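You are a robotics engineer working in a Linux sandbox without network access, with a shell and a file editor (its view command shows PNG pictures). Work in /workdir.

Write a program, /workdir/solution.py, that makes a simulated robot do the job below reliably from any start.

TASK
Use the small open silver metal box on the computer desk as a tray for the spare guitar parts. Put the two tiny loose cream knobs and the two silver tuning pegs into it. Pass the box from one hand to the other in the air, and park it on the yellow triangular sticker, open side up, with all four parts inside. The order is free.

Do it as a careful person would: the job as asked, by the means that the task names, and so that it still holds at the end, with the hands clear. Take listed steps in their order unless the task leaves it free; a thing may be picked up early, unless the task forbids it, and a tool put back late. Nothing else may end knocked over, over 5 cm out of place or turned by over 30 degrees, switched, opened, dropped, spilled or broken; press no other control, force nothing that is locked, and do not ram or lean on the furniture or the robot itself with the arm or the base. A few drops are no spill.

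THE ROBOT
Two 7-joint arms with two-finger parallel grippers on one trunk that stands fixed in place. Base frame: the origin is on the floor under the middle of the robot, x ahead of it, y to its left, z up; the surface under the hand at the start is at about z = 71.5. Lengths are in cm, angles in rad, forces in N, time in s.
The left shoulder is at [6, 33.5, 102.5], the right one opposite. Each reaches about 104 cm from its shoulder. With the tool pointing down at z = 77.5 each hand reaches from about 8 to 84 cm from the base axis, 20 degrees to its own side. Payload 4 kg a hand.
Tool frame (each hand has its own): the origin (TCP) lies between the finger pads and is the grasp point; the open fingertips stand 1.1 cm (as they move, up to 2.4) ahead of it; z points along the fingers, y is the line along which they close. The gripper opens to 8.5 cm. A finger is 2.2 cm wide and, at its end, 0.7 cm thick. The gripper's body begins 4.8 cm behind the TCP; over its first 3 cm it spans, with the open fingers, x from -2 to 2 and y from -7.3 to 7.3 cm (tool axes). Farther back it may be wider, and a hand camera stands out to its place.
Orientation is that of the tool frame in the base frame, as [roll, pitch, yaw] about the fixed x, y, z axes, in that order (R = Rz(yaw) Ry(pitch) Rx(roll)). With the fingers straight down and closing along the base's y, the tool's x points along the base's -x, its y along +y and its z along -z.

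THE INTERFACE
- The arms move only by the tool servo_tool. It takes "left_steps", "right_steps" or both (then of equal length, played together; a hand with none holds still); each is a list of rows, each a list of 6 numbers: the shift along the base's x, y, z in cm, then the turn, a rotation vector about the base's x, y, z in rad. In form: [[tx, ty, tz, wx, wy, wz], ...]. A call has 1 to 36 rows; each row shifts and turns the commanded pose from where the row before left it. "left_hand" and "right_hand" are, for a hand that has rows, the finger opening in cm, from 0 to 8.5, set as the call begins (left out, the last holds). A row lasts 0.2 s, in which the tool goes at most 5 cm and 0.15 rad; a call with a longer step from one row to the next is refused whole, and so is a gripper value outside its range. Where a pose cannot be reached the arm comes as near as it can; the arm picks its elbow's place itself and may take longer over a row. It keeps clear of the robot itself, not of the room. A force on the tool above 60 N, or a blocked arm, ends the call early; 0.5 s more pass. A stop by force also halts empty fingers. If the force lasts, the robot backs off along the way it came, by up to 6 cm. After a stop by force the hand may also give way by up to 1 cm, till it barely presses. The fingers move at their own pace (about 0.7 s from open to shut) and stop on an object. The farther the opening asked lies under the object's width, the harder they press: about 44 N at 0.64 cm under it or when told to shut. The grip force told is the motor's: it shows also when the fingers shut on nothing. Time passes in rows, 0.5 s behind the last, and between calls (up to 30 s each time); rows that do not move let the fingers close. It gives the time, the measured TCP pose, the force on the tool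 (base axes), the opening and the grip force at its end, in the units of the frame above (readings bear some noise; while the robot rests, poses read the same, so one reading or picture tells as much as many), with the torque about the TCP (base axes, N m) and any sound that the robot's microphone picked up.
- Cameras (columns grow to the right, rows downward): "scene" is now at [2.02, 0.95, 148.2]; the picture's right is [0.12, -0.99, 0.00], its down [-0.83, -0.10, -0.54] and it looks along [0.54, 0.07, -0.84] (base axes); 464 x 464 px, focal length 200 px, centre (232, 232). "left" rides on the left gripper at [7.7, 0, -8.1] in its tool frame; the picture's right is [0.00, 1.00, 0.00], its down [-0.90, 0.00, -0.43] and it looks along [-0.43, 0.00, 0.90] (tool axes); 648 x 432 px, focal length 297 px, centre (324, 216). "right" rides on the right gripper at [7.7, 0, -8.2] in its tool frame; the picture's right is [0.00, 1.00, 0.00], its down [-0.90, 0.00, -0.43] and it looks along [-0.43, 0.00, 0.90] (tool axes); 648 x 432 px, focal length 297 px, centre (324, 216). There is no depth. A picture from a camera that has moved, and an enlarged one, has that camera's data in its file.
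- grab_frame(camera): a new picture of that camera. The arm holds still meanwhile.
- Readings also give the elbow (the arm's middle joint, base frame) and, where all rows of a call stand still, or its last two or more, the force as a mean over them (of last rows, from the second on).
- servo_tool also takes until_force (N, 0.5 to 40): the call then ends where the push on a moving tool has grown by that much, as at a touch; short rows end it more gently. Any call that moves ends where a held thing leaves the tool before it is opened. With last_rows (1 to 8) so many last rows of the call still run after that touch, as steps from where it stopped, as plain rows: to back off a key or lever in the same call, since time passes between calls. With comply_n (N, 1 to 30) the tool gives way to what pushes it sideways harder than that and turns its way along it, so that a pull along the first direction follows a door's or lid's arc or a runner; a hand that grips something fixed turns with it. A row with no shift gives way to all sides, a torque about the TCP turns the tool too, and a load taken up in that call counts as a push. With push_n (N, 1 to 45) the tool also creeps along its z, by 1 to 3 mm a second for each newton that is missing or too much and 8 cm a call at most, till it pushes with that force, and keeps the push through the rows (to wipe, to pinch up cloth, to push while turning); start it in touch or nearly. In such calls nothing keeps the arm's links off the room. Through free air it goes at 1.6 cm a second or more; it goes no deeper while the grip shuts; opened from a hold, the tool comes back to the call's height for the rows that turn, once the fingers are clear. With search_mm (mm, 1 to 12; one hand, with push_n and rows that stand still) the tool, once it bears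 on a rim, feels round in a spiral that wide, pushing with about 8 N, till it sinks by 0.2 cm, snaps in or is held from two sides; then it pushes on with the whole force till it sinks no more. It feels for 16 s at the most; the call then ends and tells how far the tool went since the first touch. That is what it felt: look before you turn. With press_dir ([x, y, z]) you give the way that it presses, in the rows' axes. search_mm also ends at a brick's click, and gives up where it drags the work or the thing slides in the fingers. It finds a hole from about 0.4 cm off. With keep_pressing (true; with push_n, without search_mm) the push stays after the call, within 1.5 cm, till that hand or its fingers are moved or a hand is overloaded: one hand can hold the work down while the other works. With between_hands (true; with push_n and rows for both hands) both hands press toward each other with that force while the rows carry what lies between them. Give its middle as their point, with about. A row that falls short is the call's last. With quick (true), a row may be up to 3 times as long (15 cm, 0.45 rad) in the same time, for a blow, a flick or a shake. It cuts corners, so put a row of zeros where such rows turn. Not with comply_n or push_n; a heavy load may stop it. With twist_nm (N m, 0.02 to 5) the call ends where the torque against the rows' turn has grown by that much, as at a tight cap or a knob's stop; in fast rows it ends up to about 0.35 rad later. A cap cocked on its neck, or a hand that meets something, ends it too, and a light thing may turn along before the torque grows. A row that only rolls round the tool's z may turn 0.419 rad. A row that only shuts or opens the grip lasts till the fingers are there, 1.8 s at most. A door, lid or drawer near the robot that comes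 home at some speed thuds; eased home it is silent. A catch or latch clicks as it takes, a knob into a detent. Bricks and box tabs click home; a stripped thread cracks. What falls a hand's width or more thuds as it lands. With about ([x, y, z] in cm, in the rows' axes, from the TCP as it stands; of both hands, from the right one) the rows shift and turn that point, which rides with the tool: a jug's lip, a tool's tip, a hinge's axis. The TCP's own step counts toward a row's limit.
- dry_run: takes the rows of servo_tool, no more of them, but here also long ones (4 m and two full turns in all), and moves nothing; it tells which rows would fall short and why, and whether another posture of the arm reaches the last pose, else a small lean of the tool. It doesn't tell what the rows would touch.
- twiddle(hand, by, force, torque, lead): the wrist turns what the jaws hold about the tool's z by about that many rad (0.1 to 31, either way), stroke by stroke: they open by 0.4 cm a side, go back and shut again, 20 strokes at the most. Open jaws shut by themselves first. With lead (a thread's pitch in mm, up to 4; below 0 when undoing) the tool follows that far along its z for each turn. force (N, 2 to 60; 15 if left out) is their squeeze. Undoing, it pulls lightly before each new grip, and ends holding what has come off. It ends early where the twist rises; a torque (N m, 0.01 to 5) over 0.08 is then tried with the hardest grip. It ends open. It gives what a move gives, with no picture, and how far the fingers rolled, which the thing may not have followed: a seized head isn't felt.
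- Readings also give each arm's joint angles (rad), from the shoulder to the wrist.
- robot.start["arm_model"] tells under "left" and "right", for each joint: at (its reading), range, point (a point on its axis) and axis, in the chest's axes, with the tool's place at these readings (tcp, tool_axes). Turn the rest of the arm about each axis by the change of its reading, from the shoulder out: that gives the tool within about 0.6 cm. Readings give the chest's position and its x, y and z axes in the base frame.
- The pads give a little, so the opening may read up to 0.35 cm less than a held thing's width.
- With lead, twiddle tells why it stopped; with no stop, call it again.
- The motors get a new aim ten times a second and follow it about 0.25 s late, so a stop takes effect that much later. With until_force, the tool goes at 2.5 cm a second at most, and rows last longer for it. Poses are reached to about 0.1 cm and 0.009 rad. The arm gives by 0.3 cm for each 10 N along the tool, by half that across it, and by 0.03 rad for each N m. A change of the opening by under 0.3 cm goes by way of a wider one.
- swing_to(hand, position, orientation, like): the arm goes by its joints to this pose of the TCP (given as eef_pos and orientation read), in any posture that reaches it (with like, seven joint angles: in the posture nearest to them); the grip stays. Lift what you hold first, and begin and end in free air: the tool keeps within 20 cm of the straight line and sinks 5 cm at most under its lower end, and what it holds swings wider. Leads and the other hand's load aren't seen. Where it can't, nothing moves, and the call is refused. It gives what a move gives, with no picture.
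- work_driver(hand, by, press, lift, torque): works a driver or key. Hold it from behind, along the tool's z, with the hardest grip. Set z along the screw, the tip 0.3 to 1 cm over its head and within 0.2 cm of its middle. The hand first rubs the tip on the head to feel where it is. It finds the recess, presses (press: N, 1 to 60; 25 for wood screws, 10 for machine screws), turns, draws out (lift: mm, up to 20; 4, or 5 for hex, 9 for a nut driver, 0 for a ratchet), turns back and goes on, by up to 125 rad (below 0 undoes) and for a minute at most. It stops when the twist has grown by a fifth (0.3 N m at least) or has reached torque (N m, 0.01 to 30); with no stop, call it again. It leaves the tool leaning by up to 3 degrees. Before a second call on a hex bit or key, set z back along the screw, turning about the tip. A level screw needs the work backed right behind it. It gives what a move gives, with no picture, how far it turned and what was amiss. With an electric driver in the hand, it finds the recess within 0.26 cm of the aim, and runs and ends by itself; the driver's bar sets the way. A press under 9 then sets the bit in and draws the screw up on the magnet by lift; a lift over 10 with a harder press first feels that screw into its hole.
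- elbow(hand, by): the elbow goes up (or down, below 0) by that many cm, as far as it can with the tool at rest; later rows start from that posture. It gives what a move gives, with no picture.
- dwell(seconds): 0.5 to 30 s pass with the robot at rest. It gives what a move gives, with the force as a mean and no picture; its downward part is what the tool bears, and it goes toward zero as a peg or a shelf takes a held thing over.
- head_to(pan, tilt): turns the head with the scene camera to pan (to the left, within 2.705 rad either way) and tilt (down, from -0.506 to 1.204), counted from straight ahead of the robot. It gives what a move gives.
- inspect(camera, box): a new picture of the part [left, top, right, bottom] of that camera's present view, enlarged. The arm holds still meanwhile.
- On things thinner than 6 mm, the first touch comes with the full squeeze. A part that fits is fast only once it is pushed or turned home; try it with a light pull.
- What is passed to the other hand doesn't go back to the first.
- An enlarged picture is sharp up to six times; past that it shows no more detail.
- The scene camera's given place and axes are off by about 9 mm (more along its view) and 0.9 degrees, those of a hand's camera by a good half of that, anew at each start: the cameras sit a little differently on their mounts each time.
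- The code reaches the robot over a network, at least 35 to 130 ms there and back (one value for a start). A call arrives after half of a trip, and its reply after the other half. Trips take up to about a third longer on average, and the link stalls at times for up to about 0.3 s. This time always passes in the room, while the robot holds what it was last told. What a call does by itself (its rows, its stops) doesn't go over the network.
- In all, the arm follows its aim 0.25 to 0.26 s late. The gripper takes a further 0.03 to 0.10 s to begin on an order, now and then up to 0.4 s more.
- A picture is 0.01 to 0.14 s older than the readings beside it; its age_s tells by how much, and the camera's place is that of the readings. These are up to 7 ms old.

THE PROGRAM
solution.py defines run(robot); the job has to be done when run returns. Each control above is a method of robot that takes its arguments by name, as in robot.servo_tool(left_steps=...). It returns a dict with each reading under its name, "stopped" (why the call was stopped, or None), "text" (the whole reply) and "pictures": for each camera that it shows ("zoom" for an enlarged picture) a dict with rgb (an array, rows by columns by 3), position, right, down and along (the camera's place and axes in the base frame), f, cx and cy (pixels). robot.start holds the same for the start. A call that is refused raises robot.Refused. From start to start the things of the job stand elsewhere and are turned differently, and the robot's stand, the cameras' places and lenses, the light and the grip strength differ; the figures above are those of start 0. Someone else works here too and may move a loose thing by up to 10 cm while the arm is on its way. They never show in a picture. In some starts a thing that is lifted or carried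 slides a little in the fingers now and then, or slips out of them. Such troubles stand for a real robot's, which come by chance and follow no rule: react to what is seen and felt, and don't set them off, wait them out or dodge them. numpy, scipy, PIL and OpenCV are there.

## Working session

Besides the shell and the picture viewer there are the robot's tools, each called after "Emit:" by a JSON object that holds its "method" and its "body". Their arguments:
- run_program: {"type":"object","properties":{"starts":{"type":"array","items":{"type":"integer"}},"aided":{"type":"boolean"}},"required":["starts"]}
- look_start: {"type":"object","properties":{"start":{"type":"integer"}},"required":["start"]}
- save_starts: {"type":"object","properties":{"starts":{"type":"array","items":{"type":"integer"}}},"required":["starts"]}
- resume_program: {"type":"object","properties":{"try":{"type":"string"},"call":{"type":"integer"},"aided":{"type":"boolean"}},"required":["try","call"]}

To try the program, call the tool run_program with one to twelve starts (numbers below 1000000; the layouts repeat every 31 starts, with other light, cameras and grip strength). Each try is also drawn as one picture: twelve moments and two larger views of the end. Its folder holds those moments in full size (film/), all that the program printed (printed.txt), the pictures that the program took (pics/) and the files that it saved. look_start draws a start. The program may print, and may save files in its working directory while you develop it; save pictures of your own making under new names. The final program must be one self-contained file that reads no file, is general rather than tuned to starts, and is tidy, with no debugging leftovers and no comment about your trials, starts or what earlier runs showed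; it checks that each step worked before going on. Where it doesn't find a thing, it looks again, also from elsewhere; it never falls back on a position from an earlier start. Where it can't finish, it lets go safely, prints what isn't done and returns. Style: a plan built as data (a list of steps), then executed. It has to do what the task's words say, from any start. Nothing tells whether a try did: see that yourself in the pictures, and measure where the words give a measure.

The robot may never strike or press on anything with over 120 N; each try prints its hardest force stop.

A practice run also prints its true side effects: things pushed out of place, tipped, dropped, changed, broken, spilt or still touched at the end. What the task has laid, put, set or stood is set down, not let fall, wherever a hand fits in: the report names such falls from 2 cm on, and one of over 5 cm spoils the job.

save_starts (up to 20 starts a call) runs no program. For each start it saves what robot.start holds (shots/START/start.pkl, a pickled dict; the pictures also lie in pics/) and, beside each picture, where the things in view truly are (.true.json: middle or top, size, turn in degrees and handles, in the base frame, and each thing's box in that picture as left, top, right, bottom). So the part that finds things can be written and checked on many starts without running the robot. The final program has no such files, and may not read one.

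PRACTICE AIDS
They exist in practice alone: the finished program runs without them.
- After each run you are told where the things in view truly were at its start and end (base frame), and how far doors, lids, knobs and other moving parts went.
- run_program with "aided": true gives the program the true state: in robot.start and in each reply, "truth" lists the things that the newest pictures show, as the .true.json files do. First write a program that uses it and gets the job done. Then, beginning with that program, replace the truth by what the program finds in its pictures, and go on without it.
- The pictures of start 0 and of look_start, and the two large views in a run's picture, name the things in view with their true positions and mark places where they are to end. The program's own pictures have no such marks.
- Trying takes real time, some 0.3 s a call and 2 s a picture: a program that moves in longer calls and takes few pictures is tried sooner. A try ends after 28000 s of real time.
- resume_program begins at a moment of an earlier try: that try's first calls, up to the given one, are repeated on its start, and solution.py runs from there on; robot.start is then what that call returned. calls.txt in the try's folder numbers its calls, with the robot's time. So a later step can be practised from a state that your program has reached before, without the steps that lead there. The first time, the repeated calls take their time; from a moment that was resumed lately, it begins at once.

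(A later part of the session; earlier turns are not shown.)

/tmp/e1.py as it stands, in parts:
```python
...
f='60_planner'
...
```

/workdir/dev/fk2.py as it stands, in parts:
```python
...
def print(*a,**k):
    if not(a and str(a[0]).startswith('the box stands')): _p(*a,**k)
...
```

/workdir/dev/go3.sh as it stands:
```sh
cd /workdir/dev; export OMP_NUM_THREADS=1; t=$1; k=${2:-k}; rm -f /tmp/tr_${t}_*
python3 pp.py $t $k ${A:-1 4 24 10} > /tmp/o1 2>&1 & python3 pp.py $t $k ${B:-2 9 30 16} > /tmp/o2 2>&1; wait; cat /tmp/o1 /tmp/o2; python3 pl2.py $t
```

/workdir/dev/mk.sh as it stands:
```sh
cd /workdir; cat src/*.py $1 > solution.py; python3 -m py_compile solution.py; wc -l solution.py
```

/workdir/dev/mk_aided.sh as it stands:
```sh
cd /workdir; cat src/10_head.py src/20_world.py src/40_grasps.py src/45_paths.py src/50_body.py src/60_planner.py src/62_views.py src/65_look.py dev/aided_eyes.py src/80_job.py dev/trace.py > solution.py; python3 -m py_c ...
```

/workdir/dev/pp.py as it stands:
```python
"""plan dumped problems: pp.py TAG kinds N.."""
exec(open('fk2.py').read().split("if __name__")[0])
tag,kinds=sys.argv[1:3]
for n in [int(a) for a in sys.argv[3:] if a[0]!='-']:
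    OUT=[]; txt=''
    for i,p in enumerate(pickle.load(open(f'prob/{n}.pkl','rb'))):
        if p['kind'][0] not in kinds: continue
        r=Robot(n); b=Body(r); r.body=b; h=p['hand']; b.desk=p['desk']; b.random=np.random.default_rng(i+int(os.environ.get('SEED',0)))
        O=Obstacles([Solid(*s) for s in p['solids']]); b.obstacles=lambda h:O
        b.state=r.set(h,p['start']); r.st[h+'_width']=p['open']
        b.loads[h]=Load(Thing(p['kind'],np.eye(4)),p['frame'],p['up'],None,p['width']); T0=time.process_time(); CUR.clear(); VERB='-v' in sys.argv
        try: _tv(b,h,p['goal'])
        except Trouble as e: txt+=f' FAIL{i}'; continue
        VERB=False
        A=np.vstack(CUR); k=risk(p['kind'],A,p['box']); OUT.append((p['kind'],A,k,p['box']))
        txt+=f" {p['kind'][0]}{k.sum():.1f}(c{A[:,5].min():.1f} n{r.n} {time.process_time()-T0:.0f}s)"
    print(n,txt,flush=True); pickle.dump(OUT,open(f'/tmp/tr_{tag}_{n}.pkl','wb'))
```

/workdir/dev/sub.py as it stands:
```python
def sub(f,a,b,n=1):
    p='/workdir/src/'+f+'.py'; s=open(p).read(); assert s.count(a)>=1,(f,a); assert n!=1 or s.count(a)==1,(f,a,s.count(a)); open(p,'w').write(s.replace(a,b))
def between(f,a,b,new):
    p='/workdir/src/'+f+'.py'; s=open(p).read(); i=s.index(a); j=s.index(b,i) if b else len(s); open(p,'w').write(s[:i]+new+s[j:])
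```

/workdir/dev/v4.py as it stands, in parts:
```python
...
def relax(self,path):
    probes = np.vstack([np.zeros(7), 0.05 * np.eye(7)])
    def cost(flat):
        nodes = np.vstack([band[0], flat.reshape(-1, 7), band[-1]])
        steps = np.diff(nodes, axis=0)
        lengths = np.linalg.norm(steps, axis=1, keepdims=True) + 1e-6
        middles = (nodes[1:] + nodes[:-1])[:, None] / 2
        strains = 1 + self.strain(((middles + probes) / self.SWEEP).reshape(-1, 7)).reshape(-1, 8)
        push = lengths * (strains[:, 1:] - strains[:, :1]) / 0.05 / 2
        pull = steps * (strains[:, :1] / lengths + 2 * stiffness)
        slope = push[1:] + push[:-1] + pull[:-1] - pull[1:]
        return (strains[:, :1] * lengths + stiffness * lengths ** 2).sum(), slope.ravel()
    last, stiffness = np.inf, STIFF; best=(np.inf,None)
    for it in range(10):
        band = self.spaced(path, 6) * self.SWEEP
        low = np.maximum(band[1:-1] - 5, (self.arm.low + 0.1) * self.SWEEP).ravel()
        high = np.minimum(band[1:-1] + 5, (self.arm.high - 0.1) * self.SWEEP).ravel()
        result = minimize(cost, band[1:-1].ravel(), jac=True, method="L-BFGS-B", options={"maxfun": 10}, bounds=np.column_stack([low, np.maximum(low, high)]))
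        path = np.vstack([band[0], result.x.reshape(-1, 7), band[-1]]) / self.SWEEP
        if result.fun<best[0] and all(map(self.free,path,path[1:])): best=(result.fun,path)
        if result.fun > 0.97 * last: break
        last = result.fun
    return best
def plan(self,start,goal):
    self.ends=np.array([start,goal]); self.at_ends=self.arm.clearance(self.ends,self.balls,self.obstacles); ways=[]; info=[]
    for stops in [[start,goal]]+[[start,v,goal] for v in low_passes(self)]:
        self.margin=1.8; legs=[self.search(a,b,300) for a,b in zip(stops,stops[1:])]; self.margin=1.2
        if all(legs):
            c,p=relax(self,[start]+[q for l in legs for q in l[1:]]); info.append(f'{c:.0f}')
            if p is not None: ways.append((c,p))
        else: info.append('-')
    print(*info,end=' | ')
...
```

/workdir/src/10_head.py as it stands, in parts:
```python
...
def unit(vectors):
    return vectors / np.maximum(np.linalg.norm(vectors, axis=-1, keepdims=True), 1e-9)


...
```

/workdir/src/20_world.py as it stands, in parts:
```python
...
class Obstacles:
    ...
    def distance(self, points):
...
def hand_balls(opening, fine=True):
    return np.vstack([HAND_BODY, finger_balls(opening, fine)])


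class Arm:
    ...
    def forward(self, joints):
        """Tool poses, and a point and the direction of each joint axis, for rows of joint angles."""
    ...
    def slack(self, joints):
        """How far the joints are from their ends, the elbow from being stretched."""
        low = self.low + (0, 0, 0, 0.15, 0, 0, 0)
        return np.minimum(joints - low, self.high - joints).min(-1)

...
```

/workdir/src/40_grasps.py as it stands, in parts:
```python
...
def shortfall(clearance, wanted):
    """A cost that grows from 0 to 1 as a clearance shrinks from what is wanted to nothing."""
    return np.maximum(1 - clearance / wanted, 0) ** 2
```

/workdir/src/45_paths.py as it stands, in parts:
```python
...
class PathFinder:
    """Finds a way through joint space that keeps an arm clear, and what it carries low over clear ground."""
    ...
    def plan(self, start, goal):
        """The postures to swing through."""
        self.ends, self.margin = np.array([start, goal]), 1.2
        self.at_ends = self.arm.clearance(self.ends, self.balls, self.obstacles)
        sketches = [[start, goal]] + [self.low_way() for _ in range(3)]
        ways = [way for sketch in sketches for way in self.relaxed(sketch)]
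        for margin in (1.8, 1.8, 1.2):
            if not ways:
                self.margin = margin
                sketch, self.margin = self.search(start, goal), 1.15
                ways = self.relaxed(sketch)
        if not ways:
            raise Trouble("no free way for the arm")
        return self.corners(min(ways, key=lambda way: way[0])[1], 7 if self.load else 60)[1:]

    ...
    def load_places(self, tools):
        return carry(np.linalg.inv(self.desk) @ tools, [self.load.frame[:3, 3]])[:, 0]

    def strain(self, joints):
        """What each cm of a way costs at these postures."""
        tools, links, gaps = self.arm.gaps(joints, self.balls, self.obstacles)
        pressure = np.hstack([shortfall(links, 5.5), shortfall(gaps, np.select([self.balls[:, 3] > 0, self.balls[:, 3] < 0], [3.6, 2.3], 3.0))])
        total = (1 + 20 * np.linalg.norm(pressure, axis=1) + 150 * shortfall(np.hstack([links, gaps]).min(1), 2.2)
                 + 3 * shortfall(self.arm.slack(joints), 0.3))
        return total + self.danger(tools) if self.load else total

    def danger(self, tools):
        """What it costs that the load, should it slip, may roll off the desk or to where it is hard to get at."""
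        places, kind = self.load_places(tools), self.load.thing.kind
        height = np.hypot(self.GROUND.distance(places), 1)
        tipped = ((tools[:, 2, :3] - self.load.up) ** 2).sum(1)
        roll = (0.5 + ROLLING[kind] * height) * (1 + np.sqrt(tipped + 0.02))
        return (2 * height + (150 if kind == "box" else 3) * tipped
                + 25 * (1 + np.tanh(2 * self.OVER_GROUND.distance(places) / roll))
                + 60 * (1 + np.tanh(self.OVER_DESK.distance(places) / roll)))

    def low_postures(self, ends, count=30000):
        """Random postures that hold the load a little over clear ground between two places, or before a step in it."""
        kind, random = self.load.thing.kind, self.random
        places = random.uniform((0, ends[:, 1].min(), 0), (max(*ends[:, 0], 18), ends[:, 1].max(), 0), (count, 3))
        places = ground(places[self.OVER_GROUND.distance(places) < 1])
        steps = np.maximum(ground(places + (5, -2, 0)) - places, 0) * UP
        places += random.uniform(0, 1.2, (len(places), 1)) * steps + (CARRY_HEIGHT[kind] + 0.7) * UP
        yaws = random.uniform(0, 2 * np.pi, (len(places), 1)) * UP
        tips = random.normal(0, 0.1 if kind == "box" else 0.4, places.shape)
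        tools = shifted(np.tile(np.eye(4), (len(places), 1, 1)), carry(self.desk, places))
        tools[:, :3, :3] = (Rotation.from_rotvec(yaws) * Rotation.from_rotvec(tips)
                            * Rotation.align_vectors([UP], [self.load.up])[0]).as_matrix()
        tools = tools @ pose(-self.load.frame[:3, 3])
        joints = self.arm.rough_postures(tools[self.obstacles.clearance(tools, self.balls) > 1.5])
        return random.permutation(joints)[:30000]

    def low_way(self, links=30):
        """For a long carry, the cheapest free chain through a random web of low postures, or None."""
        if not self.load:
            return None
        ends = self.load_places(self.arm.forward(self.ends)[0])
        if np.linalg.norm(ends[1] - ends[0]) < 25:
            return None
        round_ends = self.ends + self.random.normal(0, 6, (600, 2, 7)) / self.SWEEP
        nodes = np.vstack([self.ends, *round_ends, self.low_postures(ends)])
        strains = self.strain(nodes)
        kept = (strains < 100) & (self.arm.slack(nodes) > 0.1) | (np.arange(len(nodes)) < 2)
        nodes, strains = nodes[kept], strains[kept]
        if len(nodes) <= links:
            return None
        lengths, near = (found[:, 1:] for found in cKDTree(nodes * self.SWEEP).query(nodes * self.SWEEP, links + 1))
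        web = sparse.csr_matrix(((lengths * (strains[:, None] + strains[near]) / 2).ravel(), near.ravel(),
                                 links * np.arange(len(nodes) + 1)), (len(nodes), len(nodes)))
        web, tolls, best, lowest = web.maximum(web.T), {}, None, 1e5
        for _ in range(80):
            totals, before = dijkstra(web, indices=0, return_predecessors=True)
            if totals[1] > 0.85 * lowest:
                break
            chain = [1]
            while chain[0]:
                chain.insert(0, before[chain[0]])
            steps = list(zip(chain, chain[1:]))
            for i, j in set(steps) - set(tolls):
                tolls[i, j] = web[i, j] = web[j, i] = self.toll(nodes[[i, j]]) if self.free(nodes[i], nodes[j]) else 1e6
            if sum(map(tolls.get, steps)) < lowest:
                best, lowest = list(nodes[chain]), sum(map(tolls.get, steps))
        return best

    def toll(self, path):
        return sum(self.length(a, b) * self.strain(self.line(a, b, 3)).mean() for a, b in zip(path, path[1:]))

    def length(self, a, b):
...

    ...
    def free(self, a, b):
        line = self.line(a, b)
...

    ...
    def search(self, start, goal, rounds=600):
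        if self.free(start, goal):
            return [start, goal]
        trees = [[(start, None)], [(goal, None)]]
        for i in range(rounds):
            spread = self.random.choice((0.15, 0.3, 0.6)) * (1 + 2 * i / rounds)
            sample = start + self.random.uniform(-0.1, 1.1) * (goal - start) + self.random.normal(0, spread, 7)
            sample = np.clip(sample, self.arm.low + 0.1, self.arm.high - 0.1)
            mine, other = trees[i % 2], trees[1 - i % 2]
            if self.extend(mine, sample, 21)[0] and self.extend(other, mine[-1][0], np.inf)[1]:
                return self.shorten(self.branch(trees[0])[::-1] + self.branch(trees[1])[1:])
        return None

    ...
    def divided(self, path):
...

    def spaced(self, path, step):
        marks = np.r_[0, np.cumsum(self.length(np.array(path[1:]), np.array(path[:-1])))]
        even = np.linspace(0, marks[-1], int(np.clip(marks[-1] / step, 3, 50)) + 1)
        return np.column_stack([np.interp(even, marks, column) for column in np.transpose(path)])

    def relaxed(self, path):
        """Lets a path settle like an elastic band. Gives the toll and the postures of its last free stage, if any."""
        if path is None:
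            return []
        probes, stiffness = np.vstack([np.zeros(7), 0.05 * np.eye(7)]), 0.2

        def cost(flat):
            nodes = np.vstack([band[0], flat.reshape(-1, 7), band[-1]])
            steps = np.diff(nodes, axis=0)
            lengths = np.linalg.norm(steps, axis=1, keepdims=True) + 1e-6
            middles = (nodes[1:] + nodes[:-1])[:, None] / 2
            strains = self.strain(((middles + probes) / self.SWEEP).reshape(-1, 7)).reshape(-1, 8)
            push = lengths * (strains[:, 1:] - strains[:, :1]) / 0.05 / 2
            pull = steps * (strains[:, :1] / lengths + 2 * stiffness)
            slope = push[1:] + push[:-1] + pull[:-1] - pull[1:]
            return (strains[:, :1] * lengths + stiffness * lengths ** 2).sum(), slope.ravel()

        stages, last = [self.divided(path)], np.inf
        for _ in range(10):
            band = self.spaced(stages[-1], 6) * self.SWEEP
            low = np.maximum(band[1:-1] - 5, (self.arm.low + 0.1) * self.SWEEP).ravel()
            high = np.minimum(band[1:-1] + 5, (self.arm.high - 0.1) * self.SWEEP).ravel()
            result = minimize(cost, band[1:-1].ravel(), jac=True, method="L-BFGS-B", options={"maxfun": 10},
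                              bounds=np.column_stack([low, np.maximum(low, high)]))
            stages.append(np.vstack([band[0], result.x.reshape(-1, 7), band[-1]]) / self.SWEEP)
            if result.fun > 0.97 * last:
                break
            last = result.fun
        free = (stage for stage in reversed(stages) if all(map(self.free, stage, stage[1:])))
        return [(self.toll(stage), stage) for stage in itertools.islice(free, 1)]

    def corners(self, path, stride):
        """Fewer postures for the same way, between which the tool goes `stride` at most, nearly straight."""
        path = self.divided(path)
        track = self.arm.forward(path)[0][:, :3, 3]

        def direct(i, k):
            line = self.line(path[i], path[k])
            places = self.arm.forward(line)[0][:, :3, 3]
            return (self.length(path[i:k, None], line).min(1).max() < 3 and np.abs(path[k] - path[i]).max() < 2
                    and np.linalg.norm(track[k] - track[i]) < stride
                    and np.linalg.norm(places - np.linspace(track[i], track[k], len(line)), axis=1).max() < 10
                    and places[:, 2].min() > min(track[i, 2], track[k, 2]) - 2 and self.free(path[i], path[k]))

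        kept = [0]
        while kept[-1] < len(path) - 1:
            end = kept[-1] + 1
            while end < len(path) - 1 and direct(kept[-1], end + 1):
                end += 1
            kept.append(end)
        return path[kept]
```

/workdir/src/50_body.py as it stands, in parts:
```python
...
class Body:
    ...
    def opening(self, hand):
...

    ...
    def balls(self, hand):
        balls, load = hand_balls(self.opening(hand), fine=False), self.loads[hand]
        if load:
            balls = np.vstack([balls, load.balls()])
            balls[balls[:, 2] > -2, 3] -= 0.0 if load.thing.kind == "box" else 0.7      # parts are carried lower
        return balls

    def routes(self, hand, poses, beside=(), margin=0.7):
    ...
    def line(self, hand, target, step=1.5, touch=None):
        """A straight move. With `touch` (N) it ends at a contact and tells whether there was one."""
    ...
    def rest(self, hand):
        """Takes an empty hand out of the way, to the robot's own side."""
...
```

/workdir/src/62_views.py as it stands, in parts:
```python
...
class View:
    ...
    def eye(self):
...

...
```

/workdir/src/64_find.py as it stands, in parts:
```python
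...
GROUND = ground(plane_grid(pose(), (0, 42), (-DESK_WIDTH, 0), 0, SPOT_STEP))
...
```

View /tmp/p.png

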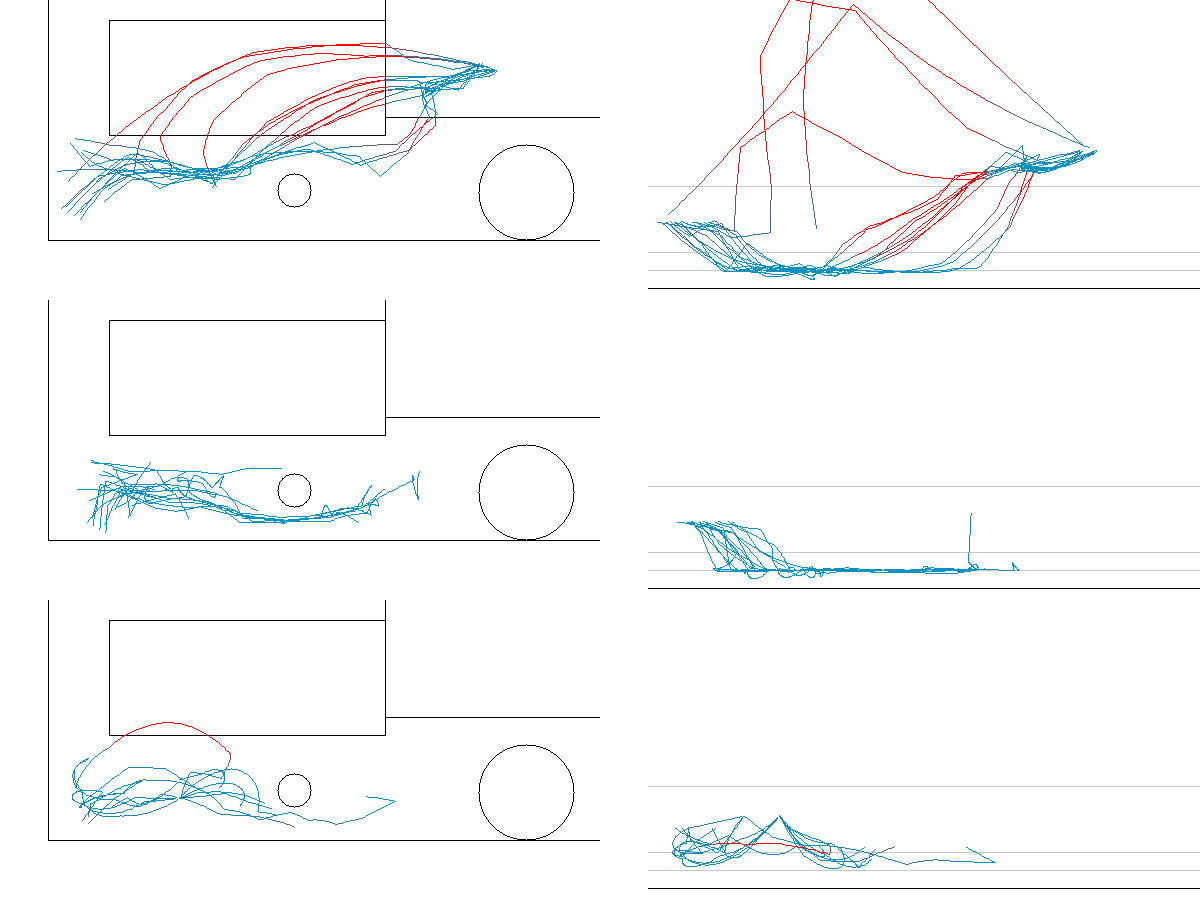

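```bash
cd /workdir/dev; cat > /tmp/pa.py <<'EOF'
_rl=PathFinder.relaxed
def rl(s,p):
    t=time.process_time(); o=_rl(s,p)
    def d(q):
        Q=np.vstack([s.line(a,b,2) for a,b in zip(q,q[1:])]); T=s.arm.forward(Q)[0]; P=s.load_places(T); i=np.argmin(abs(P[:,1]+54)); L=np.r_[0,s.length(Q[1:],Q[:-1])]
        return f'toll{s.toll(q):.0f} len{L.sum():.0f} danger{s.danger(T)@L:.0f} at-54 {P[i]}'
    print('   ',p is not None and d(np.array(p)),'->',o and d(o[0][1]),f'{time.process_time()-t:.1f}s'); return o
PathFinder.relaxed=rl
_lp=PathFinder.low_postures
def lp(s,*a):
    t=time.process_time(); o=_lp(s,*a); print('   nodes',len(o),(s.strain(o)<100).sum(),f'{time.process_time()-t:.1f}s'); return o
PathFinder.low_postures=lp
EOF
A="1" B="30" PATCH=/tmp/pa.py sh go3.sh c k
```

```text
   nodes 30000 19073 3.0s
   nodes 30000 19455 3.9s
   nodes 30000 19059 2.7s
    toll13039 len49 danger2331 at-54 [ 31.3 -53.5   5.6] -> toll2977 len53 danger2604 at-54 [ 31.2 -53.7   9.5] 0.3s
    toll2468 len98 danger2330 at-54 [ 30.  -54.3  11.7] -> toll1932 len86 danger1591 at-54 [ 27.2 -55.2   9.8] 0.4s
    toll2776 len131 danger2296 at-54 [ 20.  -54.4   8.2] -> toll2742 len131 danger2290 at-54 [ 19.9 -53.    7.7] 0.5s
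    toll2643 len146 danger2411 at-54 [ 27.3 -52.8   7.7] -> toll2059 len128 danger1654 at-54 [ 26.6 -54.1   8.7] 0.4s
   nodes 30000 20716 2.9s
   nodes 30000 20853 3.2s
   nodes 30000 21177 4.2s
    toll6338 len65 danger2811 at-54 [ 29.5 -53.2   8.4] -> toll2871 len80 danger2482 at-54 [ 30.5 -53.5   9. ] 0.5s
    toll2572 len164 danger2279 at-54 [ 23.7 -53.    8.1] -> toll2158 len150 danger1584 at-54 [ 24.9 -53.1   7.9] 0.7s
    toll2294 len149 danger2092 at-54 [ 24.1 -53.9   9.6] -> toll1822 len128 danger1395 at-54 [ 24.8 -54.    9.1] 0.8s
    toll2461 len184 danger2190 at-54 [ 25.1 -54.9   8.9] -> toll2005 len173 danger1648 at-54 [ 24.3 -53.4   9. ] 1.0s
1  k6.9(c1.3 n15 18s) k4.9(c1.2 n15 24s)
   nodes 30000 19491 3.0s
   nodes 30000 19907 3.8s
   nodes 30000 19448 2.7s
    toll19508 len49 danger2464 at-54 [ 32.2 -53.9   5.9] -> toll2288 len65 danger2046 at-54 [ 31.8 -52.9  10.9] 0.3s
    toll2253 len159 danger2064 at-54 [ 25.9 -54.1   8.9] -> toll2269 len159 danger2057 at-54 [ 25.9 -54.1   8.9] 0.4s
    toll2455 len112 danger2236 at-54 [ 30.5 -53.   11.9] -> toll1805 len87 danger1494 at-54 [ 26.4 -53.8   9.7] 0.3s
    toll2624 len197 danger2225 at-54 [ 20.9 -53.5   8.3] -> toll2627 len197 danger2221 at-54 [ 20.9 -53.5   8.3] 0.7s
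   nodes 30000 21010 2.7s
   nodes 30000 21083 2.9s
   nodes 30000 21128 3.7s
    toll6770 len53 danger2279 at-54 [ 29.5 -54.2   8.7] -> toll2530 len61 danger2296 at-54 [ 30.8 -54.6   9.5] 0.2s
    toll2272 len140 danger1872 at-54 [ 24.1 -54.9   8.6] -> toll1804 len128 danger1463 at-54 [ 25.4 -53.    8.7] 0.7s
    toll2299 len169 danger1956 at-54 [ 24.5 -55.    8.9] -> toll1861 len157 danger1432 at-54 [ 24.1 -54.3   8.7] 1.2s
    toll2555 len192 danger1691 at-54 [ 11.  -54.    2.5] -> toll1349 len150 danger938 at-54 [ 11.7 -54.3   1.7] 1.1s
30  k6.5(c1.6 n13 19s) k2.3(c1.5 n17 24s)
knob/riser 1.3 knob/mid 8.1 knob/end 0.9 sum 10.3
```

```bash
cd /workdir; cat > /tmp/e.py <<'EOF'
exec(open('/workdir/dev/sub.py').read())
sub('45_paths','''        height = np.hypot(self.GROUND.distance(places), 1)
''','''        height = np.maximum(self.GROUND.distance(places), 1)
''')
sub('45_paths','(2 * height + (150','(2 * (height - 1) + (150')
sub('45_paths','+ 25 * (1 + np.tanh(2 * self','+ 40 * (1 + np.tanh(3 * self')
sub('45_paths','for _ in range(10):\n            band','for _ in range(12):\n            band')
sub('45_paths','"maxfun": 10','"maxfun": 25')
sub('45_paths','result.fun > 0.97 * last','result.fun > 0.99 * last')
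sub('45_paths','self.spaced(stages[-1], 6)','self.spaced(stages[-1], 4)')
sub('45_paths','3, 50)) + 1','3, 70)) + 1')
sub('45_paths','0.05 * np.eye(7)]), 0.2','0.05 * np.eye(7)]), 0.3')
EOF
python3 /tmp/e.py; A="1" B="30" PATCH=/tmp/pa.py sh dev/go3.sh c k | grep -v nodes
```

```text
    toll13793 len49 danger3110 at-54 [ 31.3 -53.5   5.6] -> [] 0.8s
    toll2185 len265 danger1377 at-54 [ 14.8 -54.5   3.6] -> toll1219 len197 danger759 at-54 [ 12.3 -53.2   1.9] 2.9s
    toll1933 len221 danger1497 at-54 [ 14.7 -53.9   3.7] -> toll1103 len186 danger708 at-54 [ 11.5 -54.7   1.5] 2.3s
    toll2496 len196 danger2329 at-54 [ 24.4 -52.7   7.9] -> toll2566 len196 danger2316 at-54 [ 24.4 -52.7   7.9] 1.6s
    toll7217 len65 danger3715 at-54 [ 29.5 -53.2   8.4] -> [] 0.7s
    toll2290 len233 danger1683 at-54 [ 17.  -53.2   5.1] -> toll2367 len233 danger1683 at-54 [ 17.  -53.2   5.1] 2.1s
    toll2625 len154 danger2353 at-54 [ 26.2 -55.    9.1] -> toll2717 len154 danger2344 at-54 [ 26.2 -55.    9.1] 1.2s
    toll1951 len195 danger1611 at-54 [ 18.1 -54.8   7. ] -> toll803 len155 danger492 at-54 [ 11.9 -53.5   1.7] 2.8s
1  k3.5(c1.0 n19 28s) k2.9(c1.3 n16 23s)
    toll20356 len49 danger3379 at-54 [ 32.2 -53.9   5.9] -> toll3230 len66 danger2813 at-54 [ 32.4 -54.6  10.6] 1.3s
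    toll2209 len178 danger2092 at-54 [ 26.  -52.5   8.1] -> toll2299 len178 danger2097 at-54 [ 26.5 -53.5   8.5] 1.3s
    toll2000 len208 danger1400 at-54 [ 16.2 -53.    4.6] -> toll940 len173 danger573 at-54 [ 11.8 -54.7   1.9] 2.2s
    toll1894 len224 danger1405 at-54 [ 16.7 -54.6   5.3] -> toll990 len174 danger552 at-54 [ 13.1 -54.9   2.5] 3.0s
    toll7515 len53 danger3095 at-54 [ 29.5 -54.2   8.7] -> [] 0.3s
    toll1833 len252 danger1236 at-54 [ 16.4 -54.6   5.8] -> toll867 len179 danger471 at-54 [ 12.9 -53.9   2. ] 3.5s
    toll2183 len174 danger1904 at-54 [ 24.5 -55.    8.9] -> toll2251 len174 danger1904 at-54 [ 24.5 -55.    8.9] 1.3s
    toll1906 len192 danger1049 at-54 [ 11.  -54.    2.5] -> toll839 len150 danger431 at-54 [ 11.5 -53.4   1.7] 1.3s
30  k4.2(c1.4 n18 23s) k2.2(c1.4 n17 24s)
knob/riser 4.9 knob/mid 0.8 knob/end 0.7 sum 6.4
```

```bash
cd /workdir; cat > /tmp/e.py <<'EOF'
exec(open('/workdir/dev/sub.py').read())
sub('45_paths','150 * shortfall(np.hstack','400 * shortfall(np.hstack')
sub('45_paths','0.05 * np.eye(7)]), 0.3','0.05 * np.eye(7)]), 0.5')
EOF
python3 /tmp/e.py; cd dev; OMP_NUM_THREADS=1 python3 pp.py c k 30 -v | cut -c1-90 &  OMP_NUM_THREADS=1 PATCH=/tmp/pa.py python3 pp.py c k 1 > /tmp/o2; wait; grep -v nodes /tmp/o2
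```

```text
       1 r [ 27.4 -67.4  13.3] az -71 t41  [0.7 1.  0.5 1.2 0.3 1.  1.3] clr2.3 knob
       3 r [ 25.4 -61.5  13.5] az -76 t30  [0.7 1.  0.5 1.2 0.1 1.1 1.3] clr2.3 knob
       5 r [ 23.2 -59.8  13.3] az -98 t34  [0.6 1.1 0.4 0.8 0.1 1.5 1. ] clr2.2 knob
       8 r [ 21.2 -60.8  13.8] az-114 t34  [0.5 1.1 0.1 0.7 0.3 1.7 0.5] clr2.6 knob
       9 r [ 19.8 -62.1  12.7] az-118 t37  [0.4 1.2 0.1 0.8 0.3 1.7 0.3] clr1.9 knob
      10 r [ 15.7 -58.8   9. ] az-131 t37  [0.4 1.2 0.1 0.8 0.2 1.7 0.2] clr2.2 knob
      12 r [ 12.8 -53.9   6.6] az-143 t35  [0.5 1.2 0.  0.8 0.1 1.7 0.1] clr2.1 knob
      13 r [ 14.9 -49.3   4.9] az-150 t27  [0.5 1.2 0.  0.8 0.  1.6 0. ] clr2.2 knob
      14 r [ 15.2 -44.2   5. ] az-159 t22  [ 0.5  1.2 -0.   0.7 -0.   1.6  0.1] clr2.2 kno
      17 r [ 14.7 -37.4   5. ] az-161 t16  [ 0.6  1.2 -0.   0.7 -0.1  1.5  0.6] clr2.2 kno
      18 r [ 12.1 -31.3   5. ] az-118 t11  [ 0.8  1.2 -0.   0.8  0.1  1.4  0.7] clr2.2 kno
      20 r [  9.9 -29.    5. ] az -47 t16  [0.9 1.1 0.  1.1 0.3 1.1 1.1] clr2.2 knob
      23 r [ 11.2 -22.8   5. ] az  14 t24  [ 1.   1.  -0.   1.3  0.5  0.6  1.8] clr2.2 kno
      25 r [ 12.7 -19.7   4.9] az  33 t31  [ 0.9  1.  -0.1  1.4  0.9  0.3  1.9] clr2.2 kno
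      27 r [ 12.8 -18.2   4.9] az  38 t33  [ 0.8  1.  -0.1  1.4  1.   0.3  2. ] clr2.3 kno
      28 r [ 11.9 -13.    8. ] az  48 t37  [ 0.8  1.  -0.2  1.4  1.   0.2  2.1] clr2.0 kno
      29 r [ 9.2 -9.   8.7] az  56 t40  [ 0.8  1.  -0.2  1.4  1.1  0.2  2.2] clr2.6 knob
       2 r [ 26.3 -69.4  13.3] az -40 t17  [0.2 0.8 0.  1.4 0.3 0.8 1.5] clr2.2 knob
       4 r [ 23.1 -63.4  13.4] az -67 t10  [ 0.3  0.8 -0.   1.3  0.2  1.   1.3] clr2.2 kno
       6 r [ 24.1 -60.2  13.3] az -97 t25  [ 0.4  1.  -0.1  0.9  0.5  1.5  0.9] clr2.3 kno
       9 r [ 19.2 -60.4  13.1] az-121 t29  [ 0.3  1.1 -0.2  0.9  0.4  1.7  0.2] clr2.3 kno
      11 r [ 15.7 -60.    9. ] az-133 t33  [ 0.3  1.1 -0.2  0.9  0.4  1.7 -0.1] clr2.4 kno
      12 r [ 12.3 -53.7   5.6] az-149 t31  [ 0.3  1.2 -0.2  0.9  0.2  1.6 -0.2] clr1.7 kno
      13 r [ 14.7 -49.9   4.8] az-155 t25  [ 0.4  1.2 -0.2  0.9  0.2  1.5 -0.2] clr2.2 kno
      15 r [ 15.5 -45.    4.8] az-164 t20  [ 0.4  1.2 -0.2  0.8  0.1  1.5 -0.1] clr2.2 kno
      17 r [ 15.1 -38.7   4.9] az-165 t16  [ 0.5  1.2 -0.2  0.8  0.1  1.4  0.4] clr2.2 kno
      19 r [ 13.6 -33.    5. ] az-147 t11  [ 0.6  1.2 -0.2  0.8  0.2  1.4  0.6] clr2.3 kno
      20 r [ 10.6 -29.8   4.9] az -79 t10  [ 0.8  1.1 -0.2  1.   0.4  1.2  0.8] clr2.2 kno
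      25 r [ 11.3 -24.    4.9] az  17 t12  [ 0.7  1.  -0.3  1.2  0.5  0.8  2.2] clr2.2 kno
      27 r [ 12.  -20.    4.9] az  35 t19  [ 0.7  1.1 -0.4  1.2  0.7  0.7  2.5] clr2.2 kno
      28 r [ 11.1 -14.1   7.9] az  48 t26  [ 0.7  1.  -0.5  1.2  0.7  0.6  2.6] clr1.9 kno
      30 r [  8.1 -10.5   8.7] az  56 t28  [ 0.7  1.1 -0.5  1.2  0.8  0.6  2.6] clr2.6 kno
30  k2.8(c1.7 n18 18s) k2.7(c1.7 n16 20s)
    toll28850 len49 danger3110 at-54 [ 31.3 -53.5   5.6] -> [] 1.4s
    toll3018 len109 danger2670 at-54 [ 22.7 -53.2   8.4] -> toll3085 len109 danger2672 at-54 [ 22.7 -53.7   8.6] 1.0s
    toll2003 len221 danger1497 at-54 [ 14.7 -53.9   3.7] -> toll1094 len183 danger754 at-54 [ 13.  -53.2   2.1] 2.6s
    toll2689 len235 danger2235 at-54 [ 20.1 -53.1   7.8] -> toll2747 len235 danger2221 at-54 [ 20.1 -53.1   7.8] 2.4s
    toll11868 len65 danger3715 at-54 [ 29.5 -53.2   8.4] -> toll3580 len95 danger3033 at-54 [ 30.7 -55.4   9.6] 0.6s
    toll2599 len172 danger2269 at-54 [ 25.1 -53.7   8.9] -> toll2639 len172 danger2267 at-54 [ 25.1 -53.7   8.9] 1.3s
    toll2932 len243 danger2446 at-54 [ 22.4 -54.6   9. ] -> toll2353 len224 danger1658 at-54 [ 22.7 -54.1   9.5] 1.8s
    toll2089 len195 danger1637 at-54 [ 18.1 -54.8   7. ] -> toll974 len155 danger535 at-54 [ 13.1 -54.4   2.3] 2.1s
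1  k3.5(c1.5 n18 30s) k2.3(c1.2 n17 22s)
```

```bash
cd /workdir/dev; cat > /tmp/pb.py <<'EOF'
_mn=minimize
def minimize(f,x,**k):
    r=_mn(f,x,**k); print(f'{f(x)[0]:.0f}>{r.fun:.0f}({r.nfev},{r.nit})',end=' '); return r
exec(open('/tmp/pa.py').read())
EOF
OMP_NUM_THREADS=1 PATCH=/tmp/pb.py python3 pp.py c k 1 | grep -v nodes | cut -c1-330
```

```text
30311>3045(27,19) 3616>2474(26,19) 3814>2276(26,17) 3175>2091(26,18) 3614>1611(26,20) 4133>1504(26,23) 4541>1546(26,19)     toll28850 len49 danger3110 at-54 [ 31.3 -53.5   5.6] -> [] 1.4s
3121>1642(26,20) 2908>1397(27,20) 3565>1492(27,19)     toll3018 len109 danger2670 at-54 [ 22.7 -53.2   8.4] -> toll3085 len109 danger2672 at-54 [ 22.7 -53.7   8.6] 1.0s
2278>1420(26,18) 1466>1354(27,14) 1713>1317(37,13) 1604>1313(27,12)     toll2003 len221 danger1497 at-54 [ 14.7 -53.9   3.7] -> toll1094 len183 danger754 at-54 [ 13.  -53.2   2.1] 2.3s
3040>1810(27,20) 3112>1770(26,18) 3169>1586(26,16) 2844>1653(26,15)     toll2689 len235 danger2235 at-54 [ 20.1 -53.1   7.8] -> toll2747 len235 danger2221 at-54 [ 20.1 -53.1   7.8] 2.2s
12401>2906(26,21) 4159>2687(26,20) 3613>2678(26,19)     toll11868 len65 danger3715 at-54 [ 29.5 -53.2   8.4] -> toll3580 len95 danger3033 at-54 [ 30.7 -55.4   9.6] 0.6s
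3001>1463(26,19) 2822>1343(26,20) 3063>1341(26,20)     toll2599 len172 danger2269 at-54 [ 25.1 -53.7   8.9] -> toll2639 len172 danger2267 at-54 [ 25.1 -53.7   8.9] 1.3s
3430>2221(26,18) 2618>1746(27,21) 3251>1737(27,17)     toll2932 len243 danger2446 at-54 [ 22.4 -54.6   9. ] -> toll2353 len224 danger1658 at-54 [ 22.7 -54.1   9.5] 1.7s
2529>1150(26,19) 1452>1089(27,19) 1410>1050(27,17) 1272>1007(27,17) 1339>1010(27,18)     toll2089 len195 danger1637 at-54 [ 18.1 -54.8   7. ] -> toll974 len155 danger535 at-54 [ 13.1 -54.4   2.3] 2.1s
1  k3.5(c1.5 n18 29s) k2.3(c1.2 n17 20s)
```

```bash
cd /workdir; cat > /tmp/e.py <<'EOF'
exec(open('/workdir/dev/sub.py').read())
between('45_paths','''        probes, stiffness =''','''        free = (stage for''','''        probes = np.vstack([np.zeros(7), 0.05 * np.eye(7)])

        def sideways(moves):
            moves, ahead = moves.reshape(-1, 7), unit(band[2:] - band[:-2])
            return moves - ahead * (moves * ahead).sum(1, keepdims=True)

        def bent(moves):
            return band + np.pad(sideways(moves), ((1, 1), (0, 0)))

        def cost(moves):
            nodes = bent(moves)
            steps, middles = np.diff(nodes, axis=0), (nodes[1:] + nodes[:-1])[:, None] / 2
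            lengths = np.linalg.norm(steps, axis=1, keepdims=True) + 1e-6
            strains = self.strain(((middles + probes) / self.SWEEP).reshape(-1, 7)).reshape(-1, 8)
            bends = np.pad(np.diff(steps, axis=0), ((1, 1), (0, 0)))
            push = lengths * (strains[:, 1:] - strains[:, :1]) / 0.05 / 2
            pull = steps * strains[:, :1] / lengths - np.diff(bends, axis=0)
            slope = push[1:] + push[:-1] + pull[:-1] - pull[1:]
            return (strains[:, :1] * lengths).sum() + (bends ** 2).sum() / 2, sideways(slope).ravel()

        stages, last = [self.divided(path)], np.inf
        for _ in range(15):
            band = self.spaced(stages[-1], 3) * self.SWEEP
            result = minimize(cost, np.zeros(band[2:].size), jac=True, method="L-BFGS-B", options={"maxfun": 20},
                              bounds=[(-4, 4)] * band[2:].size)
            stages.append(np.clip(bent(result.x) / self.SWEEP, self.arm.low + 0.02, self.arm.high - 0.02))
            if result.fun > 0.99 * last:
                break
            last = result.fun
''')
sub('45_paths','''                 + 3 * shortfall(self.arm.slack(joints), 0.3))''','''                 + 3 * shortfall(slack, 0.3) + 200 * shortfall(slack, 0.12))''')
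sub('45_paths','''        pressure = np.hstack''','''        slack = self.arm.slack(joints)
        pressure = np.hstack''')
sub('45_paths','''        strains = self.strain(nodes)
        kept = (strains < 100)''','''        strains = self.strain(nodes) ** power
        kept = (strains < 80 ** power)''')
sub('45_paths','links=30):','links=30, power=1.6):')
sub('45_paths','''self.toll(nodes[[i, j]]) if self.free(nodes[i], nodes[j]) else 1e6''','''self.toll(nodes[[i, j]], power) if self.free(*nodes[[i, j]]) else 1e8''')
sub('45_paths','None, 1e5','None, 1e7')
sub('45_paths','''    def toll(self, path):
        return sum(self.length(a, b) * self.strain(self.line(a, b, 3)).mean() for a, b in zip(path, path[1:]))''','''    def toll(self, path, power=1):
        return sum(self.length(a, b) * (self.strain(self.line(a, b, 2)) ** power).mean()
                   for a, b in zip(path, path[1:]))''')
sub('45_paths','for _ in range(80):','for _ in range(150):')
EOF
python3 /tmp/e.py; A="1" B="30" PATCH=/tmp/pa.py sh dev/go3.sh c k | grep -v nodes
```

```text
    toll29293 len49 danger3110 at-54 [ 31.3 -53.5   5.6] -> toll2151 len80 danger2022 at-54 [ 28.  -55.1  10. ] 2.2s
    toll2371 len340 danger1546 at-54 [ 10.7 -54.4   2. ] -> toll1371 len266 danger930 at-54 [ 11.5 -53.8   1.6] 4.3s
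    toll2047 len221 danger1509 at-54 [ 14.7 -53.9   3.7] -> toll1091 len193 danger764 at-54 [ 12.8 -54.1   1.9] 2.6s
    toll3293 len321 danger2587 at-54 [ 16.1 -53.9   5. ] -> toll1284 len259 danger886 at-54 [ 11.9 -54.5   2. ] 3.2s
    toll12014 len65 danger3715 at-54 [ 29.5 -53.2   8.4] -> toll3265 len79 danger3051 at-54 [ 31.9 -53.1   9.5] 0.6s
    toll2068 len292 danger1430 at-54 [ 14.9 -54.2   4.3] -> toll999 len242 danger654 at-54 [ 12.7 -54.1   2.3] 3.5s
    toll1755 len247 danger1337 at-54 [ 12.5 -54.3   2.6] -> toll877 len205 danger569 at-54 [ 12.8 -54.1   2.2] 3.1s
    toll2212 len292 danger1773 at-54 [ 17.5 -53.    7.1] -> toll957 len228 danger629 at-54 [ 13.  -53.2   2. ] 5.1s
1  k3.3(c1.5 n20 38s) k2.8(c1.6 n21 30s)
    toll46623 len49 danger3379 at-54 [ 32.2 -53.9   5.9] -> toll2599 len73 danger2371 at-54 [ 32.1 -55.   10.6] 1.3s
    toll1941 len244 danger1428 at-54 [ 14.5 -53.6   4.1] -> toll1017 len209 danger656 at-54 [ 12.3 -54.2   2.1] 6.9s
    toll2212 len307 danger1421 at-54 [ 11.5 -54.3   2.6] -> toll1107 len223 danger689 at-54 [ 12.  -54.1   1.7] 8.0s
    toll2038 len310 danger1198 at-54 [ 11.8 -54.1   1.7] -> toll1200 len243 danger762 at-54 [ 12.8 -54.2   1.8] 4.8s
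    toll13834 len53 danger3095 at-54 [ 29.5 -54.2   8.7] -> toll3165 len63 danger2947 at-54 [ 30.9 -53.2   9.6] 0.5s
    toll1761 len263 danger1124 at-54 [ 12.3 -54.4   1.5] -> toll861 len209 danger539 at-54 [ 13.4 -54.5   1.8] 3.1s
    toll1851 len254 danger1068 at-54 [ 12.7 -54.1   1.6] -> toll841 len193 danger493 at-54 [ 13.5 -54.2   1.6] 2.8s
    toll1924 len240 danger1280 at-54 [ 11.  -54.    2.5] -> toll812 len180 danger456 at-54 [ 12.6 -54.7   2.2] 4.5s
30  k3.1(c1.3 n20 42s) k2.8(c1.7 n20 28s)
knob/riser 4.3 knob/mid 0.8 knob/end 0.9 sum 6.0
```

```bash
cd /workdir; cat > /tmp/e.py <<'EOF'
exec(open('/workdir/dev/sub.py').read())
sub('45_paths','''        sketches = [[start, goal]] + [self.low_way() for _ in range(3)]
        ways = [way for sketch in sketches for way in self.relaxed(sketch)]
''','''        ways = self.relaxed([start, goal])
        for fair in (500, 1100, 1600):
            if self.load and not any(toll < fair for toll, _ in ways):
                ways += self.relaxed(self.low_way())
''')
between('45_paths','''        """For a long carry''','''        round_ends =''','''        """The cheapest free chain through a random web of low postures, or None. High strain counts the more."""
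''')
sub('45_paths','self.low_postures(ends)]','self.low_postures()]')
sub('45_paths','low_postures(self, ends, count','low_postures(self, count')
sub('45_paths','between two places, or before a step in it','between the ends, or before a step in it')
sub('45_paths','''        places = random.uniform((0, ends[:, 1].min(), 0), (max(*ends[:, 0], 18), ends[:, 1].max(), 0), (count, 3))
''','''        xs, ys, _ = self.load_places(self.arm.forward(self.ends)[0]).T
        places = random.uniform((0, ys.min() - 3, 0), (max(*xs, 18), ys.max() + 3, 0), (count, 3))
''')
sub('45_paths','''[1], 7 if self.load else 60)[1:]''','''[1])[1:]''')
sub('45_paths','''    def corners(self, path, stride):
        """Fewer postures for the same way, between which the tool goes `stride` at most, nearly straight."""
''','''    def corners(self, path):
        """Fewer postures for the same way, between which the tool goes nearly straight and, with a load, not far."""
        stride, astray = (7, 1.8) if self.load else (60, 3)
''')
sub('45_paths','''min(1).max() < 3 and np.abs(path[k] - path[i]).max() < 2
                    and np.linalg.norm(track[k] - track[i]) < stride''','''min(1).max() < astray
                    and np.abs(path[k] - path[i]).max() < 2 and np.linalg.norm(track[k] - track[i]) < stride''')
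EOF
python3 /tmp/e.py; sh dev/go3.sh c kpb
```

```text
1  b0.4(c1.9 n6 1s) b0.7(c1.6 n6 8s) k3.2(c1.6 n25 22s) k2.7(c1.4 n26 16s) p0.2(c1.4 n4 0s) p0.4(c1.9 n9 8s)
4  b0.6(c1.5 n6 5s) b0.6(c2.1 n8 9s) k14.1(c1.8 n19 20s) k0.4(c1.4 n7 0s) k12.2(c1.6 n18 16s) p0.1(c1.6 n3 0s) p0.7(c1.8 n21 16s)
24  b1.6(c1.3 n12 22s) b0.4(c1.7 n4 0s) k3.5(c1.4 n24 31s) k3.3(c1.6 n23 10s) p0.2(c1.9 n4 0s) p0.9(c1.4 n24 6s)
10  b0.4(c2.6 n3 1s) b0.6(c1.7 n6 6s) k3.3(c1.8 n24 23s) k3.3(c1.3 n20 13s) p0.1(c1.7 n4 0s) p0.2(c1.7 n7 0s)
2  b0.3(c2.2 n4 1s) b1.0(c1.2 n8 10s) k3.4(c1.9 n24 22s) k3.1(c1.7 n24 27s) p0.2(c1.5 n4 1s) p0.8(c1.7 n20 12s)
9  b0.9(c2.4 n9 11s) b0.3(c2.8 n4 0s) k3.4(c1.7 n19 13s) k2.8(c1.5 n20 10s) p0.3(c1.4 n6 0s) p0.7(c1.9 n21 7s)
30  b0.3(c1.8 n3 1s) b0.4(c1.5 n6 7s) k3.6(c1.7 n23 8s) k3.1(c1.9 n24 13s) p0.2(c2.0 n4 1s) p0.6(c1.5 n18 9s)
16  b0.3(c1.9 n4 0s) b0.3(c1.9 n4 1s) k15.6(c1.8 n15 22s) k17.5(c1.6 n19 23s) p0.1(c1.4 n4 0s) p1.0(c1.6 n24 17s)
knob/riser 3.9 knob/mid 7.1 knob/end 1.2 peg/riser 0.1 peg/mid 0.4 peg/end 0.3 box/riser 0.0 box/mid 0.5 box/end 0.6 sum 14.2
```

View /tmp/p.png

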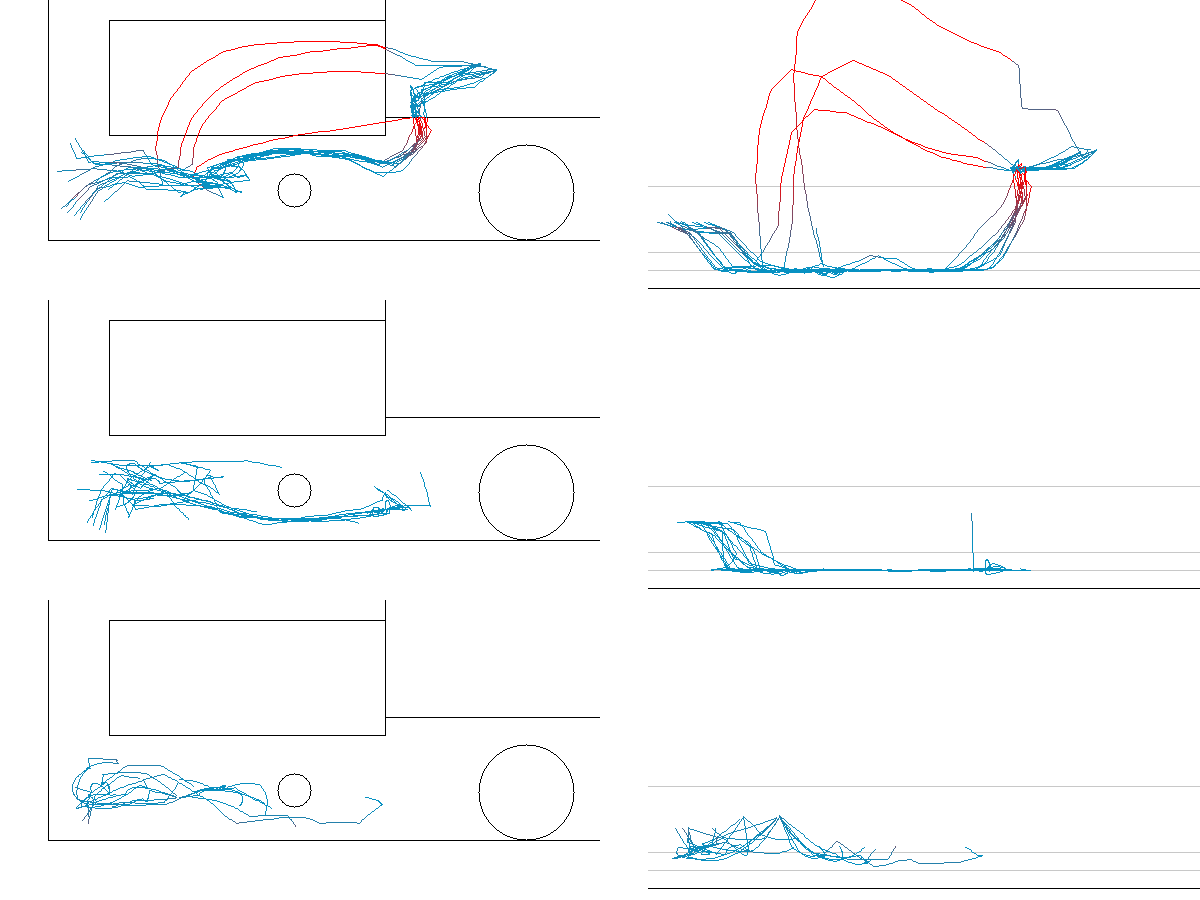

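```bash
cd /workdir; cat > /tmp/e.py <<'EOF'
exec(open('/workdir/dev/sub.py').read())
sub('45_paths','''        height = np.maximum(self.GROUND.distance(places), 1)
''','''        lowest = CARRY_HEIGHT[kind] - 0.6
        height = np.maximum(self.GROUND.distance(places), lowest)
''')
sub('45_paths','(2 * (height - 1) + (150','(2 * (height - lowest) + (150')
sub('45_paths','''        pressure = np.hstack([shortfall(links, 5.5), shortfall(gaps, np.select([self.balls[:, 3] > 0, self.balls[:, 3] < 0], [3.6, 2.3], 3.0))])
''','''        pressure = np.hstack([shortfall(links, 5.5), shortfall(gaps, 3 + np.minimum(self.balls[:, 3], 0.6))])
''')
sub('45_paths','''                tolls[i, j] = web[i, j] = web[j, i] = self.toll(nodes[[i, j]], power) if self.free(*nodes[[i, j]]) else 1e8
''','''                toll = self.toll(nodes[[i, j]], power) if self.free(nodes[i], nodes[j]) else 1e8
                tolls[i, j] = web[i, j] = web[j, i] = toll
''')
sub('50_body','''        balls, load = hand_balls(self.opening(hand), fine=False), self.loads[hand]
        if load:
            balls = np.vstack([balls, load.balls()])
            balls[balls[:, 2] > -2, 3] -= 0.0 if load.thing.kind == "box" else 0.7      # parts are carried lower
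        return balls
''','''        """The hand with its load. A small part and the fingertips round it may go nearer to things than the rest."""
        balls, load = hand_balls(self.opening(hand), fine=False), self.loads[hand]
        if load:
            balls = np.vstack([balls, load.balls()])
            if load.thing.kind != "box":
                balls[balls[:, 2] > -2, 3] -= 0.7
        return balls
''')
EOF
python3 /tmp/e.py; sh dev/mk.sh; python3 dev/lint.py; sh dev/mk.sh dev/trace.py; cp -r src src_v027; cd dev; export OMP_NUM_THREADS=1; (SRC=src_v027 nice python3 fk2.py all $(seq 0 30) > /tmp/all1 2>&1 &)
```

```text
2277 solution.py
unused top ['run']
unused def run
attrs never read set()
blank runs []
2342 solution.py
```

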